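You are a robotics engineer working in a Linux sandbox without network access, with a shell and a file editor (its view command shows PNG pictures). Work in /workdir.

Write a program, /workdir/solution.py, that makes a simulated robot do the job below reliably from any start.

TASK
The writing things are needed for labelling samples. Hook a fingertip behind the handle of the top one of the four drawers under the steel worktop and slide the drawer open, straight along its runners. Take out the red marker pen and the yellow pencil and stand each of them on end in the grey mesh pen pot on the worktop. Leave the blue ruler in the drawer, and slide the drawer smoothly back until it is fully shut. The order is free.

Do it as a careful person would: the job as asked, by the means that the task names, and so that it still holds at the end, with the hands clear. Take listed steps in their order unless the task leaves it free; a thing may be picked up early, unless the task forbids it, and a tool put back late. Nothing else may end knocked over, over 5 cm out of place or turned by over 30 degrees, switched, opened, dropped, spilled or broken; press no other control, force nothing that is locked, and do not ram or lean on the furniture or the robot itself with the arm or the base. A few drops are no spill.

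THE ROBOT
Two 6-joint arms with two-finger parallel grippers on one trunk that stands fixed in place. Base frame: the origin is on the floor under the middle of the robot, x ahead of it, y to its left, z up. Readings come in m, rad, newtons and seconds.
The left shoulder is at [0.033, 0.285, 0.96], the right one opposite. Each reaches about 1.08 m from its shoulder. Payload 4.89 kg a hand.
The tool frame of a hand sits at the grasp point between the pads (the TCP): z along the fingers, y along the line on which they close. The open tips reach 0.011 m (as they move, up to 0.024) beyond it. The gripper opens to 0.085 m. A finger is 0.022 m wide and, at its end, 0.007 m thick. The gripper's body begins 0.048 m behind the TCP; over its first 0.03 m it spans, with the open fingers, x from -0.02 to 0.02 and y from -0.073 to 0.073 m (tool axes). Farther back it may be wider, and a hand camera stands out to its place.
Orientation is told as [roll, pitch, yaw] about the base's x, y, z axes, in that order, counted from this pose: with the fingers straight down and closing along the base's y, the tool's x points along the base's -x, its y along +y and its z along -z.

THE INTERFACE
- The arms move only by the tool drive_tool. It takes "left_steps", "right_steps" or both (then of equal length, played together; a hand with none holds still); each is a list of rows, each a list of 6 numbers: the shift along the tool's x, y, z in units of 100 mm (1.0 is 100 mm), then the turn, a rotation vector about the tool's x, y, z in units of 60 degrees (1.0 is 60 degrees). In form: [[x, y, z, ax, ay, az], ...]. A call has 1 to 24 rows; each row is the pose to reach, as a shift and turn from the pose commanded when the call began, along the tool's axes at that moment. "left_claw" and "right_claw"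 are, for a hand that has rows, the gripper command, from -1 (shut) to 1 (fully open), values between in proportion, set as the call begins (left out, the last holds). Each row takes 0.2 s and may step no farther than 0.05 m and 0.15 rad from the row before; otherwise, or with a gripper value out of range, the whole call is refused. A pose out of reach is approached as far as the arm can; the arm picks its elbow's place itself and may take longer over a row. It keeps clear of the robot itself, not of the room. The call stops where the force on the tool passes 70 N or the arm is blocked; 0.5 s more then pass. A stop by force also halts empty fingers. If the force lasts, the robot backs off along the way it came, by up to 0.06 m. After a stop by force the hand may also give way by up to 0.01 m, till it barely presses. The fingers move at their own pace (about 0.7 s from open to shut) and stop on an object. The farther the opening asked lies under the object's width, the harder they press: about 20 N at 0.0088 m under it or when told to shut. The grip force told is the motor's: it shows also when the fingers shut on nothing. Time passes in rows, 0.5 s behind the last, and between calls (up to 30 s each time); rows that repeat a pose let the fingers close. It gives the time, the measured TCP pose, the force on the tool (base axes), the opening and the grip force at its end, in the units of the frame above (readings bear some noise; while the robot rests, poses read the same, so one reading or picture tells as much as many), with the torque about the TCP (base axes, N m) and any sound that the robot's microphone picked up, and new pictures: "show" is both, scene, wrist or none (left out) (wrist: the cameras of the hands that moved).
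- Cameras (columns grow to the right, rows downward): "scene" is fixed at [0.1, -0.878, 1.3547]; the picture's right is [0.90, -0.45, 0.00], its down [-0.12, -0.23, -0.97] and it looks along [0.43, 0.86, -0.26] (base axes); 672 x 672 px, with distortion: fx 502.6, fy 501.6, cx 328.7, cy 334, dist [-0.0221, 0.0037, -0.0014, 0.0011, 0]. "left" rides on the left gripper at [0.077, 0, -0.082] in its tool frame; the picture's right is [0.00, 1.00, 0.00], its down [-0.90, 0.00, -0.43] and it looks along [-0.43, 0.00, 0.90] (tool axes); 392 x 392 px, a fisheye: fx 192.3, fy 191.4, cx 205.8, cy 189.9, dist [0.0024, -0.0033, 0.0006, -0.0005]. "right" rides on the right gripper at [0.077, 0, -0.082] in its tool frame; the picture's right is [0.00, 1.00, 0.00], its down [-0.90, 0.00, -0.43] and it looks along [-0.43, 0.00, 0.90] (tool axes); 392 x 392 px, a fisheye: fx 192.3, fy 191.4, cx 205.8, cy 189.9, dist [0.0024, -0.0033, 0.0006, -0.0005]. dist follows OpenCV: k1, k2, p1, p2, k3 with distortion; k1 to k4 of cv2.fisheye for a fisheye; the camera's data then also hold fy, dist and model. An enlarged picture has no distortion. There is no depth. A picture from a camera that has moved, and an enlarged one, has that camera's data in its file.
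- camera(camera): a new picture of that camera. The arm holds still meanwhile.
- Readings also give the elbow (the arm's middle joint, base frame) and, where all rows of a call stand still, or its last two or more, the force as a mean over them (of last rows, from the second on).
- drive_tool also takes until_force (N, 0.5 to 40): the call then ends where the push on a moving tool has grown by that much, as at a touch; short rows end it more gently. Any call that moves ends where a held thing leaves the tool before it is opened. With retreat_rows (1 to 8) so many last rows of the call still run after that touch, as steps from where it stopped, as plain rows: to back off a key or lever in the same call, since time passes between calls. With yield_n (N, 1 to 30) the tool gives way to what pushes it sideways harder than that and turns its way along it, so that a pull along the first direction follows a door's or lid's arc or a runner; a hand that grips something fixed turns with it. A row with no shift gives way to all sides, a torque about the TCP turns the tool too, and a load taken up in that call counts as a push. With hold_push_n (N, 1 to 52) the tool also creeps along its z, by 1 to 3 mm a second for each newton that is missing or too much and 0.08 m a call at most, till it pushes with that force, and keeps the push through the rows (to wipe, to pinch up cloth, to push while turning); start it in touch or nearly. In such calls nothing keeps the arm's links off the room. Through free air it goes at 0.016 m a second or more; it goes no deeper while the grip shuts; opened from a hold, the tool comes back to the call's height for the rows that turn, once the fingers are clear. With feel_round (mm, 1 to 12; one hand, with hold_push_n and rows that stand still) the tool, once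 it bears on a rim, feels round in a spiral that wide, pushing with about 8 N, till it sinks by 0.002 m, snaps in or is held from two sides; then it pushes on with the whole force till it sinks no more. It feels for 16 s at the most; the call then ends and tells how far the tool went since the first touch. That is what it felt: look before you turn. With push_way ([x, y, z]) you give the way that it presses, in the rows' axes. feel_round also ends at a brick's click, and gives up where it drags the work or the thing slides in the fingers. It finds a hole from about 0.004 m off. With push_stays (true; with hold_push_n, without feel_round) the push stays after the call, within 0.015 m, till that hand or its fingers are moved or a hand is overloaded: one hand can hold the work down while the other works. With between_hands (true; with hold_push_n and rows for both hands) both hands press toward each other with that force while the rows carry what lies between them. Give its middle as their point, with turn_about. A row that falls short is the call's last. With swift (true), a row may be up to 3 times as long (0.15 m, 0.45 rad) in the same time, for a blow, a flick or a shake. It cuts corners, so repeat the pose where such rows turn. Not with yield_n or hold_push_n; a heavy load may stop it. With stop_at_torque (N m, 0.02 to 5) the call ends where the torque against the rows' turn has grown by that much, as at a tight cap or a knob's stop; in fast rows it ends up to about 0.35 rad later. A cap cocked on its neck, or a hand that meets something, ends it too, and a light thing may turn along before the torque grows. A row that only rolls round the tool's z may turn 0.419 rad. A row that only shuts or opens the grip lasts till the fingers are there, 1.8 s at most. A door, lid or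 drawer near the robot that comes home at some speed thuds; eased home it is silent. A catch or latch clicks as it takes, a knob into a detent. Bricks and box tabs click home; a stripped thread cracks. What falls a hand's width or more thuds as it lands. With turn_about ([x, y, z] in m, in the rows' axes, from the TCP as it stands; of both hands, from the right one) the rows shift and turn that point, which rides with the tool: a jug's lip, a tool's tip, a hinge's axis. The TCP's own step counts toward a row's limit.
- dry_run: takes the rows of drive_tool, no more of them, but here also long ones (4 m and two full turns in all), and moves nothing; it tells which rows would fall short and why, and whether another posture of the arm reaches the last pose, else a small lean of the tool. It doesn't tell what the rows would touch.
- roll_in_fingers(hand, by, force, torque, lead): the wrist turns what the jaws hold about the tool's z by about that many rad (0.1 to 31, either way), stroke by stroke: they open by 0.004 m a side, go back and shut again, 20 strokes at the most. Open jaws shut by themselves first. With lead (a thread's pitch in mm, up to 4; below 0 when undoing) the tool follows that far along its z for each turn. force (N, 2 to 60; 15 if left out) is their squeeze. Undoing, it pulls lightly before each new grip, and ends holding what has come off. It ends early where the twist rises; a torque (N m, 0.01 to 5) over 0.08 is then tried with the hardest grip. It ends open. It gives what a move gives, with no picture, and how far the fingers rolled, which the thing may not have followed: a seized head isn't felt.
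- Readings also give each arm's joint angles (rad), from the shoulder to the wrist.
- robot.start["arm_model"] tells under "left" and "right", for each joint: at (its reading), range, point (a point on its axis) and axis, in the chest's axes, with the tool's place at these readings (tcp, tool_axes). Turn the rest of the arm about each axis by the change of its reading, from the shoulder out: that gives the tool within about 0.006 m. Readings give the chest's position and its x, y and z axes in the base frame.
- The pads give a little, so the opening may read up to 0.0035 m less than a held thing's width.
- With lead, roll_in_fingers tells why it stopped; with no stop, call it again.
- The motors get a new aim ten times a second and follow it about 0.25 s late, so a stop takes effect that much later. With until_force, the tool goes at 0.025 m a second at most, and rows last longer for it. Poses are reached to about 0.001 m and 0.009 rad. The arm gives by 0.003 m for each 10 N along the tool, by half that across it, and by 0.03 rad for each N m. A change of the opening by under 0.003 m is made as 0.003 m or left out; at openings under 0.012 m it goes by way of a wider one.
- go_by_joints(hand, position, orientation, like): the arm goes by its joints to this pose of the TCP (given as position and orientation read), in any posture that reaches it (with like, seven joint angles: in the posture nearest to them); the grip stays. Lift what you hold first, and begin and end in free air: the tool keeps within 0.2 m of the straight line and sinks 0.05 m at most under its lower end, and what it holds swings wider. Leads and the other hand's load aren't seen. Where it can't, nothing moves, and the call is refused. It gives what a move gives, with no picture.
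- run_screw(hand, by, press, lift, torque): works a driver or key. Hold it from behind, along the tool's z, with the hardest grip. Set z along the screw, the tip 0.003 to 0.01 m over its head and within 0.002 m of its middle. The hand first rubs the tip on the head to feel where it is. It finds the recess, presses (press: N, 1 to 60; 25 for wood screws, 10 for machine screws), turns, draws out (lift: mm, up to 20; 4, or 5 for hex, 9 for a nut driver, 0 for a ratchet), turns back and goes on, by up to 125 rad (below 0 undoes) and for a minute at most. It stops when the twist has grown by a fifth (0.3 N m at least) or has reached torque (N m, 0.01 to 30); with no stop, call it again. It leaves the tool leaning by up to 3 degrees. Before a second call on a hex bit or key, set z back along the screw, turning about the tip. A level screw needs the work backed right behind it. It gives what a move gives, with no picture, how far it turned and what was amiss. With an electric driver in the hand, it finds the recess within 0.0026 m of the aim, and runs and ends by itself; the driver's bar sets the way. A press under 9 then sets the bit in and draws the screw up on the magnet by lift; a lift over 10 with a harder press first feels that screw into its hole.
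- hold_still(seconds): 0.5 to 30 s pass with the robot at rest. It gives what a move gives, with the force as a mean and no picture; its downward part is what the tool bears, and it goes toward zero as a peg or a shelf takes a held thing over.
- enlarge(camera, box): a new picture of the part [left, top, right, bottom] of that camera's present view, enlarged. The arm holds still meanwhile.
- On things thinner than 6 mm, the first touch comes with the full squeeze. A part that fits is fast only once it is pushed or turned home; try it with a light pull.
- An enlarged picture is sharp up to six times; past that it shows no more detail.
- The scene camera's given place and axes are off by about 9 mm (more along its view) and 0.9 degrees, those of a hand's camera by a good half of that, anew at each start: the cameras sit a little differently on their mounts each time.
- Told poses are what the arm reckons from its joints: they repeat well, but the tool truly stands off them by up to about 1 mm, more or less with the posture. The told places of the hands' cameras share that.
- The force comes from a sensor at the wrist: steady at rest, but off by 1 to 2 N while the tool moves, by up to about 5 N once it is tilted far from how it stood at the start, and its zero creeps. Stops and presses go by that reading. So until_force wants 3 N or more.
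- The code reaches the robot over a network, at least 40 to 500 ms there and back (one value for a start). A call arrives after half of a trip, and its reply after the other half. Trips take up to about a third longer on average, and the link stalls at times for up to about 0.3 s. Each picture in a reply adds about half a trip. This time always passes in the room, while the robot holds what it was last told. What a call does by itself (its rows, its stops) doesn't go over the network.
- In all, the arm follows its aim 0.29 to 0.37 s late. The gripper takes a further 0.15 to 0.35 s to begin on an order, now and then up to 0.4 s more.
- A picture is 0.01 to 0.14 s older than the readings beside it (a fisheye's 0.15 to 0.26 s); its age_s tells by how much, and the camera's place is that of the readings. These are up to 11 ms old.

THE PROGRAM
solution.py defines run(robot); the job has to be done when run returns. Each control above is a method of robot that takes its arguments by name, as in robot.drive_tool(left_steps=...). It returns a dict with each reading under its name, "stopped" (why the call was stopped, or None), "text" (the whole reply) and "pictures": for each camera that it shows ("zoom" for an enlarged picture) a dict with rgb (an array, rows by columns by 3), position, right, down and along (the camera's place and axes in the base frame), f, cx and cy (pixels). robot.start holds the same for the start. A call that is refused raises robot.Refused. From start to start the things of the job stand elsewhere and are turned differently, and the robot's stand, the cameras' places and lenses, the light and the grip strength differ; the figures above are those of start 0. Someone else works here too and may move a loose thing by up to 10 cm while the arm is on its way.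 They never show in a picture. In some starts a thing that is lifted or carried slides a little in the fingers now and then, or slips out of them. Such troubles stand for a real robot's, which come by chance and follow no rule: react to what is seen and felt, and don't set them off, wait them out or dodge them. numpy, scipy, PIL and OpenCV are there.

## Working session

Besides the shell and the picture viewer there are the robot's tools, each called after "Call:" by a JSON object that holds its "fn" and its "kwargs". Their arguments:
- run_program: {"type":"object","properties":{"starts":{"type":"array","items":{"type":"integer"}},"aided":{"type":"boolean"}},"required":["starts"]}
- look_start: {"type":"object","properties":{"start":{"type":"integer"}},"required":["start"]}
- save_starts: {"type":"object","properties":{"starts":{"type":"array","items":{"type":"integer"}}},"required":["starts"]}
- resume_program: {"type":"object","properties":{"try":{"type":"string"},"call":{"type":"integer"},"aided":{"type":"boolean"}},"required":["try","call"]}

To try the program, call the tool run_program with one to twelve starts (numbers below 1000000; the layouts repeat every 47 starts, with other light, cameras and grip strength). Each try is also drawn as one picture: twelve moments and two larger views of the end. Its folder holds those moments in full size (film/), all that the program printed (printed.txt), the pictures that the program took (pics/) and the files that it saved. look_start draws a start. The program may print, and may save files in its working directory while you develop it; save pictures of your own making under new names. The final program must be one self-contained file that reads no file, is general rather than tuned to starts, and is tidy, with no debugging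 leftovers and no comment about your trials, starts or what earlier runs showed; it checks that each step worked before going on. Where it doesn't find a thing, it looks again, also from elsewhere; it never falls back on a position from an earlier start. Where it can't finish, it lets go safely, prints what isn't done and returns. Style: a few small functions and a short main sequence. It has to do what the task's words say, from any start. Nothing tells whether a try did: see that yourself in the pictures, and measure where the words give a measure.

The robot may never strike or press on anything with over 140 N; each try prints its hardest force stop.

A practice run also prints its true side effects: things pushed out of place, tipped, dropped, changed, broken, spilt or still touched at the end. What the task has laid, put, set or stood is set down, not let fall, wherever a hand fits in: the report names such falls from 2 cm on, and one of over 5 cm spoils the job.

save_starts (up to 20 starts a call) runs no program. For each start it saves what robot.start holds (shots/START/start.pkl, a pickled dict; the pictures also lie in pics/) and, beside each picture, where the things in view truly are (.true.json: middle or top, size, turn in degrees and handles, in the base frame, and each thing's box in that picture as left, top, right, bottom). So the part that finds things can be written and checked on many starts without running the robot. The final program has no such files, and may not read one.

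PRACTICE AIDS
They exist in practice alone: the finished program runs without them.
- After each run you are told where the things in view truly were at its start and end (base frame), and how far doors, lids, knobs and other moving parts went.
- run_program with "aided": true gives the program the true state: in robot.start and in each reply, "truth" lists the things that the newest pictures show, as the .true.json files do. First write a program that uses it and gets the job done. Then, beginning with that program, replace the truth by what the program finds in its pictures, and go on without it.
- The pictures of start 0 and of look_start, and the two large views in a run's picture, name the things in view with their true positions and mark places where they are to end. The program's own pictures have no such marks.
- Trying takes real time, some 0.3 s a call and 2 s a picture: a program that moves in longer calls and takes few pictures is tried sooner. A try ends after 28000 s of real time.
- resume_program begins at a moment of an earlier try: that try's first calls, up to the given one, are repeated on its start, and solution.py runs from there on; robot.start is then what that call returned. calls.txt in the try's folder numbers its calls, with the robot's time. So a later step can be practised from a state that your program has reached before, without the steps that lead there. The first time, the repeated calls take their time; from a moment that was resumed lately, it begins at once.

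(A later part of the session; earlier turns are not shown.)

```bash
cd /workdir; grep -v drive_tool runs/012_start13/log.txt | cut -c1-210 | head -32; grep -v "drive_tool" runs/012_start12/log.txt | cut -c1-230 | sed -n 22,62p
```

```text
      # mount_error [] -> [0.0049, -0.0032, 0.0062]
      # mount_error [] -> [-0.0015, 0.0018, 0.0005]
      # find_cabinet [] -> [[0.68, 0.02, 0.0], 0.0]
  5 camera look_at<locate_cabinet [pen pot [0.728, -0.194, 0.959] yaw 162.0 z [0.91, 1.008]]
      # fit_cabinet [] -> [[0.6809, 0.016, 0.0], -0.2] score 0.78 0.97
  9 camera look_at<locate_pot
      # find_pot [] -> [0.725, -0.1959, 0.91] score 0.90 ERR 4
      # pull_drawer [] -> True
      # pull_drawer [] -> True
 22 camera look_at<locate_pen [marker pen [0.404, -0.054, 0.777] yaw 94.0 z [0.767, 0.786]] [pencil [0.633, -0.126, 0.771] yaw -22.0 z [0.767, 0.775]]
      # find_pen ['red marker'] -> None score 0.17
 25 camera look_at<locate_pen
      # find_pen ['red marker'] -> None score 0.15
 28 camera look_at<locate_pen
      # find_pen ['red marker'] -> None score 0.17
 31 camera look_at<locate_pen
      # find_pen ['red marker'] -> None score 0.46
 34 camera look_at<locate_pen
      # find_pen ['red marker'] -> None score 0.50
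 37 camera look_at<locate_pen
      # find_pen ['yellow pencil'] -> [[0.5542, -0.0948, 0.771], [0.7139, -0.1585, 0.771]] score 0.85 ERR 1
      # plan_grasp ['yellow pencil'] -> ['right', [[0.5542, -0.0948, 0.771], [0.7139, -0.1585, 0.771]], 15, 0]
 41 camera take_pen
      # find_pen ['yellow pencil'] -> [[0.5527, -0.0929, 0.771], [0.7125, -0.1566, 0.771]] score 0.95 ERR 1
      # take_pen ['yellow pencil'] -> [[-0.0349, 0.0001, 0.0154], [0.1312, 0.0001, 0.0601]]
 48 camera stand_pen [pencil [0.571, -0.125, 0.978] yaw -23.0 z [0.974, 0.983]]
      # pen_in_hand ['yellow pencil'] -> [[-0.0349, 0.0017, 0.0154], [0.1312, 0.0017, 0.0601]] score 0.98 TRUEMOVE [1.0, 2.0, 0.0] SEENMOVE [0.0, 2.0, 0.0]
 52 camera stand_pen [pencil [0.607, -0.149, 1.075] yaw -163.0 z [1.004, 1.145]]
      # find_pot [] -> [0.73, -0.1947, 0.91] score 0.95 ERR 2
      # pen_in_hand ['yellow pencil'] -> [[-0.0349, 0.0014, 0.0154], [0.1312, 0.0014, 0.0601]] score 0.94 TRUEMOVE [1.0, 2.0, -1.0] SEENMOVE [0.0, 1.0, 0.0]
      # free_spot [] -> [0.0, 0.0, 0.0]
 55 camera stand_pen [pencil [0.733, -0.194, 1.112] yaw 179.0 z [1.026, 1.199]]
      # pen_in_hand ['red marker'] -> [[-0.018, 0.0016, 0.0147], [0.1158, 0.0016, 0.033]] score 0.96 TRUEMOVE [0.0, 2.0, -1.0] SEENMOVE [0.0, 2.0, 0.0]
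 37 camera stand_pen [marker pen [1.068, -0.149, 0.982] yaw -166.0 z [0.914, 1.049]]
      # find_pot [] -> [1.0694, -0.1516, 0.91] score 0.79 ERR 2
      # stand_pen ['red marker'] -> None
 42 camera look_at<locate_pot [marker pen [1.082, -0.148, 0.979] yaw -172.0 z [0.913, 1.045]]
      # find_pot [] -> [1.0657, -0.1504, 0.91] score 0.93 ERR 2
      # pen_in_pot ['red marker'] -> [[1.0569, -0.1504, 0.913], [1.1087, -0.145, 1.0376]] score 0.80 ERR 1
 45 camera look_at<locate_pen
      # find_pen ['yellow pencil'] -> [[0.5206, 0.2173, 0.771], [0.6902, 0.1891, 0.771]] score 0.89 ERR 6
      # plan_grasp ['yellow pencil'] -> None
      # plan_nudge ['yellow pencil'] -> ['left', ['pose', 'pose', 'pose', 'pose', 'pose']]
      # nudge_pen ['yellow pencil'] -> None
 54 camera look_at<locate_pen [pencil [0.595, 0.165, 0.771] yaw -41.0 z [0.767, 0.775]]
      # find_pen ['yellow pencil'] -> [[0.5327, 0.2202, 0.771], [0.6617, 0.1064, 0.771]] score 0.92 ERR 3
      # plan_grasp ['yellow pencil'] -> ['right', [[0.6617, 0.1064, 0.771], [0.5327, 0.2202, 0.771]], 8, 0]
 59 camera take_pen
      # find_pen ['yellow pencil'] -> [[0.5289, 0.2234, 0.771], [0.6582, 0.11, 0.771]] score 0.85 ERR 2
      # take_pen ['yellow pencil'] -> [[-0.0355, 0.0002, 0.0184], [0.1348, 0.0, 0.0424]]
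 66 camera stand_pen [pencil [0.594, 0.154, 0.978] yaw -40.0 z [0.974, 0.982]]
      # pen_in_hand ['yellow pencil'] -> [[-0.0354, -0.0012, 0.0177], [0.1344, -0.0012, 0.0453]] score 0.97 TRUEMOVE [-3.0, -2.0, -0.0] SEENMOVE [-0.0, -1.0, 1.0]
 69 camera stand_pen [pencil [0.939, -0.143, 1.124] yaw 37.0 z [1.061, 1.188]]
      # find_pot [] -> [1.0669, -0.1504, 0.91] score 0.94 ERR 1
      # pen_in_hand ['yellow pencil'] -> [[-0.0354, -0.0016, 0.0177], [0.1344, -0.0016, 0.0453]] score 0.96 TRUEMOVE [-2.0, -2.0, -1.0] SEENMOVE [-0.0, -2.0, 1.0]
      # pen_in_pot ['red marker'] -> [[1.0527, -0.1524, 0.913], [1.1103, -0.1442, 1.0348]] score 0.73 ERR 1
      # free_spot [] -> [-0.0048, 0.0199, 0.0]
 71 camera stand_pen
      # pen_in_hand ['yellow pencil'] -> [[-0.0354, -0.0015, 0.0177], [0.1344, -0.0015, 0.0453]] score 0.96 TRUEMOVE [-2.0, -2.0, -1.0] SEENMOVE [-0.0, -2.0, 1.0]
 74 camera stand_pen [pencil [0.94, -0.143, 1.125] yaw 36.0 z [1.062, 1.189]]
      # find_pot [] -> [1.0669, -0.1516, 0.91] score 0.96 ERR 1
      # pen_in_hand ['yellow pencil'] -> [[-0.0355, -0.0015, 0.0184], [0.1348, -0.0015, 0.0424]] score 0.95 TRUEMOVE [-2.0, -1.0, -1.0] SEENMOVE [0.0, -2.0, 0.0]
      # pen_in_pot ['red marker'] -> [[1.0561, -0.1516, 0.913], [1.1099, -0.1446, 1.0366]] score 0.72 ERR 1
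      # free_spot [] -> [0.0048, -0.0199, -0.0]
 76 camera stand_pen
      # pen_in_hand ['yellow pencil'] -> [[-0.0355, -0.0015, 0.0184], [0.1348, -0.0015, 0.0424]] score 0.95 TRUEMOVE [-2.0, -1.0, -1.0] SEENMOVE [0.0, -2.0, 0.0]
 79 camera stand_pen [pencil [0.94, -0.145, 1.124] yaw 37.0 z [1.061, 1.188]]
      # find_pot [] -> [1.0669, -0.1516, 0.91] score 0.94 ERR 1
      # pen_in_hand ['yellow pencil'] -> [[-0.0354, -0.0018, 0.0177], [0.1344, -0.0018, 0.0453]] score 0.95 TRUEMOVE [-2.0, -2.0, -0.0] SEENMOVE [-0.0, -2.0, 1.0]
      # pen_in_pot ['red marker'] -> [[1.0561, -0.1516, 0.913], [1.11, -0.145, 1.0366]] score 0.73 ERR 1
      # free_spot [] -> [0.0048, -0.0199, -0.0]
 81 camera stand_pen
      # pen_in_hand ['yellow pencil'] -> [[-0.0354, -0.0015, 0.0177], [0.1344, -0.0015, 0.0453]] score 0.95 TRUEMOVE [-2.0, -2.0, -0.0] SEENMOVE [-0.0, -2.0, 1.0]
```

```bash
cd /workdir; ls dev runs | head -80; cat dev/mk.sh; wc -l dev/p*.py; cat dev/p1_base.py
```

```text
dev:
brief.py
cal.pkl
data.py
e1.py
e2.py
e3.py
e4.py
e5.py
geo.py
lib.py
mk.sh
mont.py
p1_base.py
p2_see.py
p3_steps.py
p8_truth.py
p9_log.py
showp.py
t_cal.py
t_cal2.py
t_h.py
t_hand.py
t_pen.py
t_plan.py
t_pot.py
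vis.py

runs:
004_start0
005_start0
006_start0
006_start1
006_start10
006_start11
006_start2
006_start3
006_start4
006_start5
006_start6
006_start7
006_start8
006_start9
007_start0
008_start0
009_start0
010_start0
011_start1
011_start10
011_start11
011_start12
011_start2
011_start3
011_start4
011_start5
011_start6
011_start7
011_start8
011_start9
012_start11
012_start12
012_start13
cd /workdir; cat dev/p1_base.py dev/p2_see.py dev/p3_steps.py $( [ "$1" = final ] || echo dev/p9_log.py ) > solution.py; python3 -c "import ast;ast.parse(open('solution.py').read())"; wc -l solution.py
  317 dev/p1_base.py
  182 dev/p2_see.py
  391 dev/p3_steps.py
   14 dev/p8_truth.py
   65 dev/p9_log.py
  969 total
"""Open the top drawer, stand the marker and the pencil in the pen pot, and shut the drawer.

Poses are 4 x 4 matrices in the base frame, paths are stacks of them. Places on the furniture are
given in the cabinet's frame: inward from the shut handle's middle, to the left, and up from the floor.
"""
import itertools
from collections import namedtuple

import cv2
import numpy as np
from scipy import ndimage
from scipy.spatial.transform import Rotation

UP = np.array([0.0, 0.0, 1.0])

# Sizes of the furniture and the things (m).
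WORKTOP_Z, FLOOR_Z, BAR_Z = 0.910, 0.767, 0.805
BAR_RADIUS, BAR_PITCH, TRAVEL = 0.006, 0.1455, 0.465
WALL, FRONT, BACK = 0.231, 0.072, 0.545
POT_RADIUS, POT_HEIGHT, POT_FLOOR = 0.040, 0.098, 0.003

# A pen is gripped `grip` from an end, with the jaws `jaws` apart; its colours are spans (from, to, red, yellow).
Pen = namedtuple("Pen", "name length radius grip jaws colours")
MARKER = Pen("red marker", 0.135, 0.009, 0.018, 0.036, [(0, 0.007, 1.1, 0), (0.088, 0.135, 0.7, 0)])
PENCIL = Pen("yellow pencil", 0.172, 0.004, 0.036, 0.024,
             [(0, 0.009, 0.25, 0), (0.023, 0.160, 0.1, 0.5), (0.160, 0.170, 0.1, 0.12)])

# Sizes of the robot (m).
OPEN, BEAM_X = 0.085, 0.160
UPPER_ARM, FOREARM, SIDESTEP, WRIST, HAND = 0.425, 0.392, 0.134, 0.100, 0.242
CAMERA = np.array([0.077, 0.0, -0.082])


class Trouble(Exception):
    """A step that could not be done."""


# ---------------------------------------------------------------- geometry

def unit(vector):
    return vector / np.linalg.norm(vector, axis=-1, keepdims=True)


def grid(*ranges):
    return np.stack(np.meshgrid(*ranges, indexing="ij"), -1)


def best_of(options, pick=min):
    """The choice with the best mark among (mark, choice) pairs, or None."""
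    return pick(options, key=lambda option: option[0], default=(0, None))[1]


def turn(axis, degrees):
    return Rotation.from_rotvec(np.radians(degrees) * np.asarray(axis, float)).as_matrix()


def make_pose(position, z, x):
    """The pose whose fingers point along z, with the camera's side of the hand toward x."""
    z = unit(np.asarray(z, float))
    y = unit(np.cross(z, x))
    pose = np.eye(4)
    pose[:3] = np.c_[np.cross(y, z), y, z, position]
    return pose


def shifted(pose, by):
    pose = pose.copy()
    pose[:3, 3] += by
    return pose


def backed(pose, distance):
    return shifted(pose, -distance * pose[:3, 2])


def carried(pose, points):
    """Points of the tool's frame in the base frame."""
    return points @ np.swapaxes(pose[..., :3, :3], -1, -2) + pose[..., None, :3, 3]


def in_tool(pose, points):
    """Points of the base frame in the tool's frame."""
    return carried(np.linalg.inv(pose), points)


def pitch_of(held):
    """The angle (degrees) by which a held pen points out of the tool's x toward its z."""
    along = held[1] - held[0]
    return np.degrees(np.arctan2(along[2], along[0]))


def path_through(poses, step=0.035, swing=0.12):
    """Straight pieces through the poses, cut into short steps."""
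    path = [poses[0]]
    for start, end in zip(poses, poses[1:]):
        shift = end[:3, 3] - start[:3, 3]
        spin = Rotation.from_matrix(end[:3, :3] @ start[:3, :3].T).as_rotvec()
        count = int(np.ceil(max(np.linalg.norm(shift) / step, np.linalg.norm(spin) / swing, 1)))
        for part in np.arange(1, count + 1) / count:
            path.append(shifted(start, part * shift))
            path[-1][:3, :3] = Rotation.from_rotvec(part * spin).as_matrix() @ start[:3, :3]


def fingertip(gap):
    """How far the fingertips reach beyond the TCP at this opening."""
    return np.sqrt(0.0575 ** 2 - (gap / 2 - 0.0055) ** 2) - 0.033


def hand_balls(gap):
    """The hand as balls (x, y, z, radius) in the tool's frame; the first four are the fingertips."""
    half, tip = gap / 2, fingertip(gap)
    finger = [(0.007, half + 0.0035, tip - 0.004, 0.004), (0.006, half + 0.009, tip - 0.030, 0.006),
              (0.008, half + 0.025, tip - 0.051, 0.008), (0.010, half / 2 + 0.041, -0.048, 0.009),
              (0.010, 0.055 + 0.08 * gap, -0.066 - 0.15 * gap, 0.011)]
    balls = [(i * x, j * y, z, r) for x, y, z, r in finger for i in (-1, 1) for j in (-1, 1)]
    balls += [(0, 0, -z, 0.041) for z in (0.10, 0.135, 0.17, 0.205)]
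    balls += [(0, 0, -HAND, 0.05), (0.083, 0, -0.096, 0.024), (-0.048, 0, -0.115, 0.022)]
    return np.array(balls)


def box_distance(points, boxes):
    """Distance from each point to the nearest box (low corner, high corner); below zero inside."""
    out = np.maximum(boxes[:, 0] - points[..., None, :], points[..., None, :] - boxes[:, 1])
    return (np.linalg.norm(np.maximum(out, 0), axis=-1) + np.minimum(out.max(-1), 0)).min(-1)


# ---------------------------------------------------------------- the room

class Room:
    """Where the cabinet and the pot stand, how far the drawer is out and how high the pot is filled."""

    def __init__(self, handle, yaw):
        self.origin, self.yaw, self.axes = np.r_[handle, 0.0], yaw, turn(UP, np.degrees(yaw))
        self.inward, self.left = self.axes[:, 0], self.axes[:, 1]
        self.opening, self.pot, self.pot_top = 0.0, None, POT_HEIGHT

    def to_base(self, points):
        return self.origin + np.asarray(points, float) @ self.axes.T

    def to_cabinet(self, points):
        return (points - self.origin) @ self.axes

    def drawer_middle(self):
        return self.to_base([(FRONT - self.opening) / 2, 0, FLOOR_Z])

    def obstacles(self, drawer=True, pot=True):
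        out = self.opening
        boxes = [[(-0.001, -3, 0.88), (0.7, 0.32, WORKTOP_Z)],      # worktop
                 [(0.039, -3, 0), (0.7, -0.25, 0.9)], [(0.039, 0.25, 0), (0.7, 0.32, 0.9)],
                 [(-0.006, -3, 0), (0.7, 0.32, 0.72)],              # doors and lower drawers
                 [(-0.27, 0.33, 0), (0.7, 3, 0.93)], [(0, 0.40, 0), (0.7, 3, 1.05)],  # next table
                 [(0.47, -3, 0), (0.7, 3, 1.12)], [(0.58, -3, 0), (0.7, 3, 3)],       # flask, wall
                 [(0.35, -0.74, 0), (0.7, -0.58, 1.30)], [(0.1, -3, 0), (0.7, -0.95, 1.5)]]  # tap, oven
        if drawer:
            boxes += [[(0.039 - out, -0.29, 0.72), (0.057 - out, 0.29, 0.876)],
                      [(0.057 - out, -0.25, 0.72), (FRONT - out, 0.25, 0.846)],
                      [(0.057 - out, WALL, 0.72), (0.7, 0.25, 0.846)],
                      [(0.057 - out, -0.25, 0.72), (0.7, -WALL, 0.846)],
                      [(0.057 - out, -0.25, 0.72), (0.7, 0.25, FLOOR_Z)],
                      [(-0.006 - out, -0.1, 0.79), (0.04 - out, 0.1, 0.811)]]
        if pot and self.pot is not None:
            middle, half = self.to_cabinet(self.pot), max(POT_RADIUS, 0.4 * self.pot_top)
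            boxes += [[middle - (half, half, 0), middle + (half, half, self.pot_top)]]
        return np.array(boxes, float)


# ---------------------------------------------------------------- the arms

class Arm:
    """One arm: its model, for planning, and its moves and pictures."""

    def __init__(self, robot, side):
        self.robot, self.side, self.reply = robot, side, robot.start
        self.sign = 1 if side == "left" else -1
        self.shoulder = np.array([0.06, 0.42 * self.sign, 0.96])
        self.rest = make_pose([0.44, 0.61 * self.sign, 1.33], -UP, [-1, -self.sign, 0])
        self.pose, self.gap = self.measured(), OPEN
        self.mount = mount_error(robot.start["pictures"][side], self.pose)

    def reading(self, name):
        return np.array(self.reply[f"{self.side}_{name}"])

    def measured(self):
        axes = Rotation.from_euler("xyz", self.reading("orientation")).as_matrix()
        return make_pose(self.reading("position"), -axes[:, 2], -axes[:, 0])

    def wrist(self, position, z):
        """The wrist's centre, the normal of the arm's plane and the wrist's middle axis."""
        centre = position - HAND * z
        x, y = (centre - self.shoulder)[:, :2].T
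        heading = np.arctan2(y, x) + self.sign * np.arcsin(np.minimum(SIDESTEP / np.hypot(x, y), 1))
        normal = np.c_[-np.sin(heading), np.cos(heading), 0 * x]
        return centre, normal, unit(np.cross(z, normal))

    def roll(self, path):
        """Angle of the last joint."""
        axis = self.wrist(path[:, :3, 3], path[:, :3, 2])[2]
        return np.arctan2((axis * path[:, :3, 1]).sum(1), -(axis * path[:, :3, 0]).sum(1))

    def assess(self, room, path, gap, load=None, **leave_out):
        """The least room (m) round the arm and its load along a path, and the least slack of its joints (rad)."""
        centre, normal, axis = self.wrist(path[:, :3, 3], path[:, :3, 2])
        knee = centre - WRIST * axis
        end = knee + self.sign * SIDESTEP * normal
        span = np.linalg.norm(end - self.shoulder, axis=1, keepdims=True)
        bend = np.arccos(np.clip((span ** 2 - UPPER_ARM ** 2 - FOREARM ** 2) / (2 * UPPER_ARM * FOREARM), -1, 1))
        lift = np.arctan2(FOREARM * np.sin(bend), UPPER_ARM + FOREARM * np.cos(bend))
        line = (end - self.shoulder) / span
        elbow = self.shoulder + UPPER_ARM * (np.cos(lift) * line + np.sin(lift) * np.cross(line, normal))
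        roll = np.unwrap(self.roll(path))
        twist = np.arccos(np.abs((path[:, :3, 2] * normal).sum(1)))
        slack = min(bend.min() - 0.2, 2.72 - bend.max(), 2.98 - np.abs(roll).max(), twist.min() - 0.35)

        balls = hand_balls(gap) if load is None else np.vstack([load, hand_balls(gap)])
        points = carried(path, balls[:, :3])
        points[:, :4 if load is None else 4 + len(load), 2] += 0.012  # these may touch what lies under them
        links = np.stack([knee, (knee + end) / 2] + [end + k * (elbow - end) for k in (0, 0.25, 0.5, 1)], 1)
        points, radii = np.hstack([points, links]), np.r_[balls[:, 3], [0.052] * links.shape[1]]
        own = np.array([[(-0.12, -0.55, 0), (BEAM_X, 0.55, 0.80)],               # beam, the other arm at rest
                        [(-0.2, -0.8, 0), (0.21, -0.24, 1.5)], [(0, -0.9, 1.3), (0.55, -0.5, 1.8)]])
        distance = np.minimum(box_distance(room.to_cabinet(points), room.obstacles(**leave_out)),
                              box_distance(points * (1, self.sign, 1), own))
        return (distance - radii).min(), slack

    def sweep(self, start, end):
        """A straight path on which the last joint turns evenly, and so keeps within its range."""
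        ends = np.array([start, end])
        rolls = self.roll(ends)
        part = np.linspace(0, 1, len(path_through(ends)) + int(abs(rolls[1] - rolls[0]) / 0.5))[:, None]
        position, z = (start[:3, k] + part * (end[:3, k] - start[:3, k]) for k in (3, 2))
        axis, roll = self.wrist(position, unit(z))[2], rolls[0] + part * (rolls[1] - rolls[0])
        x = np.cross(axis, unit(z)) * np.sin(roll) - axis * np.cos(roll)
        return np.array([make_pose(*each) for each in zip(position, z, x)])

    def route(self, room, goal, load=None):
        """A clear path to a pose in free air, direct or by way of higher poses; else None."""
        here, there = (self.assess(room, pose[None], self.gap, load)[0] for pose in (self.pose, goal))
        for first, last in sorted(itertools.product((0, 0.06, 0.12, 0.2), repeat=2), key=sum):
            middle = self.sweep(shifted(self.pose, first * UP), shifted(goal, last * UP))
            path = path_through([self.pose, *middle, goal])
            clearance, slack = self.assess(room, path, self.gap, load)
            if clearance > min(0.025, here - 0.002, max(there - 0.002, 0)) and slack > -0.05:
                return path
        return None

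    def move(self, poses, gap=None, step=0.035, **options):
        """Drive through the poses; False if the move ended early."""
        path = path_through([self.pose, *poses], step)[1:]
        if gap is not None:
            self.gap, options[f"{self.side}_claw"] = gap, float(2 * gap / OPEN - 1)
        for part in np.array_split(path, int(np.ceil(len(path) / 24))):
            steps = np.linalg.inv(self.pose) @ part
            rows = np.c_[steps[:, :3, 3] * 10, Rotation.from_matrix(steps[:, :3, :3]).as_rotvec(degrees=True) / 60]
            self.reply = self.robot.drive_tool(**{f"{self.side}_steps": rows.tolist()}, **options)
            self.pose = self.measured()
            if self.reply["stopped"] or np.linalg.norm(self.pose[:3, 3] - part[-1, :3, 3]) > 0.01:
                return False
        return True

    def travel(self, room, goal, load=None, gap=None):
        if gap is not None:
            self.gap = max(gap, self.gap)
        path = self.route(room, goal, load)
        return path is not None and self.move(path[1:], gap, step=0.045)

    def feel(self, pose, force=3, step=0.002):
        """Creep toward the pose till something is touched."""
        self.move([pose], step=step, until_force=force)

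    def jaws(self, gap):
        self.move([self.pose] * 5, gap)

    def holds(self):
        return self.gap == 0 and self.reading("finger_gap") > 0.0025

    def picture(self):
        """A picture from this hand's camera, taken at rest."""
        self.reply = self.robot.hold_still(seconds=0.5)
        return self.corrected(self.robot.camera(camera=self.side))

    def corrected(self, reply):
        picture = reply["pictures"][self.side]
        return dict(picture, position=picture["position"] + self.pose[:3, :3] @ self.mount)


def take_turn(arms, arm, room):
    """Send the other arm to its rest, out of this one's way."""
    for other in arms:
        if other is not arm and not np.allclose(other.pose, other.rest, atol=0.02):
            if not other.travel(room, other.rest):
                raise Trouble(f"the {other.side} arm could not get out of the way")


def view_pose(target, heading, slope, distance):
    """The pose from which the hand's camera sees the target, clear of the fingers."""
    sideways = np.cross(UP, heading)
    sight = turn(sideways, slope) @ heading
    z = turn(sideways, 8) @ sight
    pose = make_pose(target - distance * sight, z, np.cross(sideways, z))
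    return shifted(pose, -pose[:3, :3] @ CAMERA)


def look_at(arms, room, target, slopes, distance, swivel=0):
    """A picture of the target by whichever hand can get there, or None."""
    heading = turn(UP, swivel) @ room.inward
    busy_first = sorted(arms, key=lambda arm: np.allclose(arm.pose, arm.rest, atol=0.02))
    for slope, arm in itertools.product(slopes, busy_first):
        pose = view_pose(target, heading, slope, distance)
        clearance, slack = arm.assess(room, pose[None], OPEN)
        if clearance > 0.02 and slack > 0.15 and arm.route(room, pose) is not None:
            take_turn(arms, arm, room)
            if arm.travel(room, pose, gap=OPEN):
                return arm.picture()
    return None
```

```bash
cd /workdir; cat dev/p2_see.py
```

```text
# ---------------------------------------------------------------- seeing

def project(picture, points):
    """Pixels (column, row) at which a hand's fisheye shows points of the base frame."""
    x, y, z = ((points - picture["position"]) @ picture[axis] for axis in ("right", "down", "along"))
    radius = np.hypot(x, y) + 1e-9
    angle = np.arctan2(radius, z)
    scale = angle * np.polyval([*picture["dist"][::-1], 1], angle ** 2) / radius
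    return picture["cx"] + picture["f"] * scale * x, picture["cy"] + picture["fy"] * scale * y


def sampler(picture, *mixes, blur=0.6):
    """A function that gives, for points of the base frame, these mixes of the log red, green and blue seen there."""
    light = np.log(cv2.GaussianBlur(picture["rgb"].astype(np.float32), (0, 0), blur) + 25)
    images = [light @ np.array(mix, np.float32) for mix in mixes]

    def sample(points):
        pixels = project(picture, points)[::-1]
        values = [ndimage.map_coordinates(image, pixels, order=1, mode="nearest") for image in images]
        return np.stack(values, -1) if len(mixes) > 1 else values[0]
    return sample


def best_offset(score, reach, counts):
    """The offset with the highest score, and that score, from grids that narrow round the best so far."""
    best, reach = np.zeros(len(reach)), np.array(reach, float)
    for count in counts:
        trials = best + grid(*[np.linspace(-each, each, count) for each in reach]).reshape(-1, len(reach))
        scores = score(trials)
        best, reach = trials[np.argmax(scores)], reach * 2.5 / (count - 1)
    return best, scores.max()


def mount_error(picture, pose):
    """How far the hand's camera sits off its told place (tool axes), from the outline of the open pads."""
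    light = sampler(picture, (1, 0, 0))
    outline, outward = [], []
    for side in (-1, 1):
        for start, end, normal, count in (((0.011, 0.0436, 0.011), (0.011, 0.0476, 0.011), (0, 0, 1), 5),
                                          ((0.008, 0.0426, 0.011), (-0.008, 0.0426, 0.011), (0, -0.7, 0.7), 12),
                                          ((-0.011, 0.0426, 0.007), (-0.011, 0.0426, -0.022), (0, -1, 0), 12)):
            outline.extend(np.linspace(start, end, count) * (1, side, 1))
            outward.extend(np.tile(normal, (count, 1)) * (1, side, 1) * 0.0007)

    def contrast(shifts):
        inner, outer = (light(carried(pose, outline + k * np.array(outward) - shifts[:, None])) for k in (-1, 1))
        return np.tanh(outer - inner).mean(1)
    return best_offset(contrast, [0.012] * 3, (25, 9, 9))[0]


def find_cabinet(pictures, cell=0.005):
    """A rough Room, from the place where four bright bars lie one under the other; else None."""
    places = grid(np.arange(0.25, 1.35, cell), np.arange(-1.0, 0.8, cell), [0.0])[:, :, 0]
    levels = [[sampler(picture, (0, 0, 1))(places + (BAR_Z - k * BAR_PITCH) * UP) for picture in pictures]
              for k in range(4)]
    window = grid(np.arange(-35, 36), np.arange(-35, 36)) * cell
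    options = []
    for yaw in np.radians(np.arange(-90, 90, 3)):
        inward = np.array([np.cos(yaw), np.sin(yaw)])
        line, along = np.exp(-(window @ inward / 0.008) ** 2 / 2), np.abs(window @ [-inward[1], inward[0]])
        bar, beyond = line * (along < 0.1), line * (np.abs(along - 0.1425) < 0.0275)
        kernel = bar / bar.sum() - beyond / beyond.sum()
        score = 1
        for views in levels:
            ridge = 0
            for view in views:
                beside = [cv2.warpAffine(view, np.c_[np.eye(2), k * inward[::-1] / cell], view.shape[::-1],
                                         borderMode=cv2.BORDER_REPLICATE) for k in (-0.012, 0.012)]
                ridge = ridge + np.clip(view - np.maximum(*beside), 0, 0.2)
            score = score * (np.maximum(cv2.filter2D(ridge, -1, kernel), 0) + 0.01)
        options.append((score.max() ** 0.25, Room(places.reshape(-1, 3)[score.argmax(), :2], yaw)))
    return best_of([option for option in options if option[0] > 0.03], max)


def fit_cabinet(picture, room):
    """The exact Room, from the worktop's front edge and the ends of the top handle; None if they aren't there."""
    light = sampler(picture, (0.5, 0.5, 0))

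    def edge(trials):
        places = np.linspace(-0.3, 0.25, 56)
        line = room.to_base(np.stack(np.broadcast_arrays(trials[:, :1] - trials[:, 1:] * places, places, WORKTOP_Z), -1))
        line -= 0.0015 * room.inward
        return np.tanh(3 * (light(line + 0.002 * room.inward) - light(line - 0.003 * UP))).mean(1)
    (depth, yaw), sharpness = best_offset(edge, [0.035, 0.16], (41, 11, 11))
    room = Room(room.to_base([depth, 0, 0])[:2], room.yaw + yaw)

    def bar(trials):
        places = np.arange(-0.129, 0.13, 0.002)
        line = room.to_base(np.stack(np.broadcast_arrays(trials[:, :1] / 10, trials[:, 1:] + places, BAR_Z), -1))
        across = 0.005 * unit(np.cross(line - picture["position"], room.left))
        ridge = np.clip(light(line) - (light(line + across) + light(line - across)) / 2, 0, 0.15) / 0.15
        return ridge @ np.where(np.abs(places) < 0.1, 0.01, -0.01)
    (_, aside), match = best_offset(bar, [0.04, 0.04], (21, 11))
    return Room(room.to_base([0, aside, 0])[:2], room.yaw) if sharpness > 0.4 and match > 0.6 else None


def find_pot(picture, around, reach):
    """The middle of the pot's base within reach of a place, from its grey base, wall and rim; else None."""
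    distance = np.linalg.norm(picture["position"] - around - POT_HEIGHT / 2 * UP)
    grey = sampler(picture, (-2, 0, 1), blur=max(0.6, 0.2 / distance))
    ring = np.array([turn(UP, degrees)[:, 0] for degrees in range(0, 360, 15)])
    heights = np.tile(np.linspace(0.02, 0.08, 6), 2)[:, None] * UP

    def outline(offsets):
        base = (around * (1, 1, 0) + np.c_[offsets, np.full(len(offsets), WORKTOP_Z)])[:, None]
        sides = unit(np.cross(base - picture["position"], UP)) * np.repeat([1, -1], 6)[:, None]
        rim = base + (POT_HEIGHT - 0.003) * UP + 0.039 * ring
        off_rim = 0.007 * unit(np.cross(rim - picture["position"], np.cross(UP, ring)))
        contrasts = [grey(base + 0.003 * UP + 0.037 * ring) - grey(base + 0.003 * UP + 0.047 * ring),
                     grey(base + heights + 0.036 * sides) - grey(base + heights + 0.044 * sides),
                     grey(rim) - (grey(rim + off_rim) + grey(rim - off_rim)) / 2]
        return np.cbrt(np.prod([np.maximum(np.tanh(10 * each).mean(1), 0.01) for each in contrasts], 0))
    offset, score = best_offset(outline, [reach] * 2, (int(reach / 0.0025) + 1, 11))
    return np.r_[around[:2] + offset, WORKTOP_Z] if score > 0.58 else None


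def fit_pen(picture, pen, ends_for, reach, counts, hidden=-0.012, doubt=lambda offsets: 0):
    """Of the ends that ends_for makes of offsets, those that match the pen's colours best, and the match (0 to 1)."""
    tints = sampler(picture, (1, -1, 0), (0, 1, -1))
    stations = np.linspace(hidden, pen.length + 0.012, 81)
    patterns = unit(np.array([sum(np.outer((start < way) & (way < end), tint) for start, end, *tint in pen.colours).ravel()
                              for way in (stations, pen.length - stations)]))

    def match(offsets):
        ends = ends_for(offsets)
        along = unit(ends[:, 1:] - ends[:, :1])
        axis = ends[:, :1] + stations[:, None] * along
        across = unit(np.cross(along, axis - picture["position"]))
        on, beside = (tints(axis + k * across) + tints(axis - k * across) for k in (0.6 * pen.radius, pen.radius + 0.005))
        seen = (on - beside).reshape(len(ends), -1) / 2
        return (seen @ patterns.T).max(1) / np.sqrt((seen ** 2).sum(1) + 1) - doubt(offsets)
    offset, score = best_offset(match, reach, counts)
    return score, ends_for(offset[None])[0]


def find_pen(picture, room, pen, level):
    """The ends of the pen, if it lies on the drawer's floor or on the worktop, as the level says; else None."""
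    corners = [(FRONT - room.opening, -WALL), (0.15, WALL)] if level == FLOOR_Z else [(0, -0.5), (0.55, 0.3)]
    places = room.to_base(grid(*np.linspace(*corners, 200).T, [level + pen.radius])[:, :, 0])
    tint = sampler(picture, (1, -1, 0) if pen is MARKER else (0, 1, -1))(places)
    tint -= ndimage.median_filter(tint, 21)
    blobs, count = ndimage.label(tint > 0.1)
    strongest = 1 + np.argsort(-ndimage.sum(tint, blobs, np.arange(1, count + 1)))[:4]
    fits = []
    for blob, shift in itertools.product(strongest, (-0.035, 0.035)):
        middle = places[blobs == blob].mean(0)
        x, y, _ = np.linalg.svd(places[blobs == blob] - middle, full_matrices=False)[2][0]

        def lying(offsets):
            yaw = np.arctan2(y, x) + offsets[:, 2]
            along = np.c_[np.cos(yaw), np.sin(yaw), 0 * yaw]
            centre = middle + (shift + offsets[:, :1]) * along + offsets[:, 1:2] * np.cross(UP, along)
            return centre[:, None] + along[:, None] * [[-pen.length / 2], [pen.length / 2]]
        fits.append(fit_pen(picture, pen, lying, [0.035, 0.003, 0.15], (11, 7, 7)))
    return best_of([fit for fit in fits if fit[0] > 0.6], max)


def pen_in_hand(picture, pose, pen, gripped):
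    """The ends (tool's frame) of the held pen, which may have swung down or slid out since it was gripped; else None."""
    pad = gripped[0] + pen.grip * unit(gripped[1] - gripped[0])

    def moved(offsets):
        pitch = np.radians(pitch_of(gripped) + np.abs(offsets[:, 0]))
        along = np.c_[np.cos(pitch), 0 * pitch, np.sin(pitch)][:, None]
        spans = np.abs(offsets[:, 1, None, None]) + np.array([[-pen.grip], [pen.length - pen.grip]])
        return carried(pose, pad * (1, 0, 1) + offsets[:, 2, None, None] * np.array([0, 1, 0]) + spans * along)
    score, ends = fit_pen(picture, pen, moved, [105, 0.03, 0.002], (23, 9, 7), hidden=pen.grip + 0.016,
                          doubt=lambda offsets: np.abs(offsets) @ (0.0005, 2, 0))
    return in_tool(pose, ends) if score > 0.55 else None


def pen_in_pot(picture, pen, pot):
    """The ends of the pen, if it stands on the pot's floor and rises through its mouth; else None."""
    def standing(offsets):
        across = offsets.reshape(-1, 2, 2)
        across = across / np.maximum(1, np.linalg.norm(across, axis=2, keepdims=True) / (POT_RADIUS - pen.radius))
        foot, mouth = (pot + np.c_[across[:, k], np.full(len(across), z)] for k, z in enumerate((POT_FLOOR, POT_HEIGHT)))
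        return np.stack([foot, foot + pen.length * unit(mouth - foot)], 1)
    score, ends = fit_pen(picture, pen, standing, [0.035] * 4, (9, 5, 5))
    return ends if score > 0.45 else None
```

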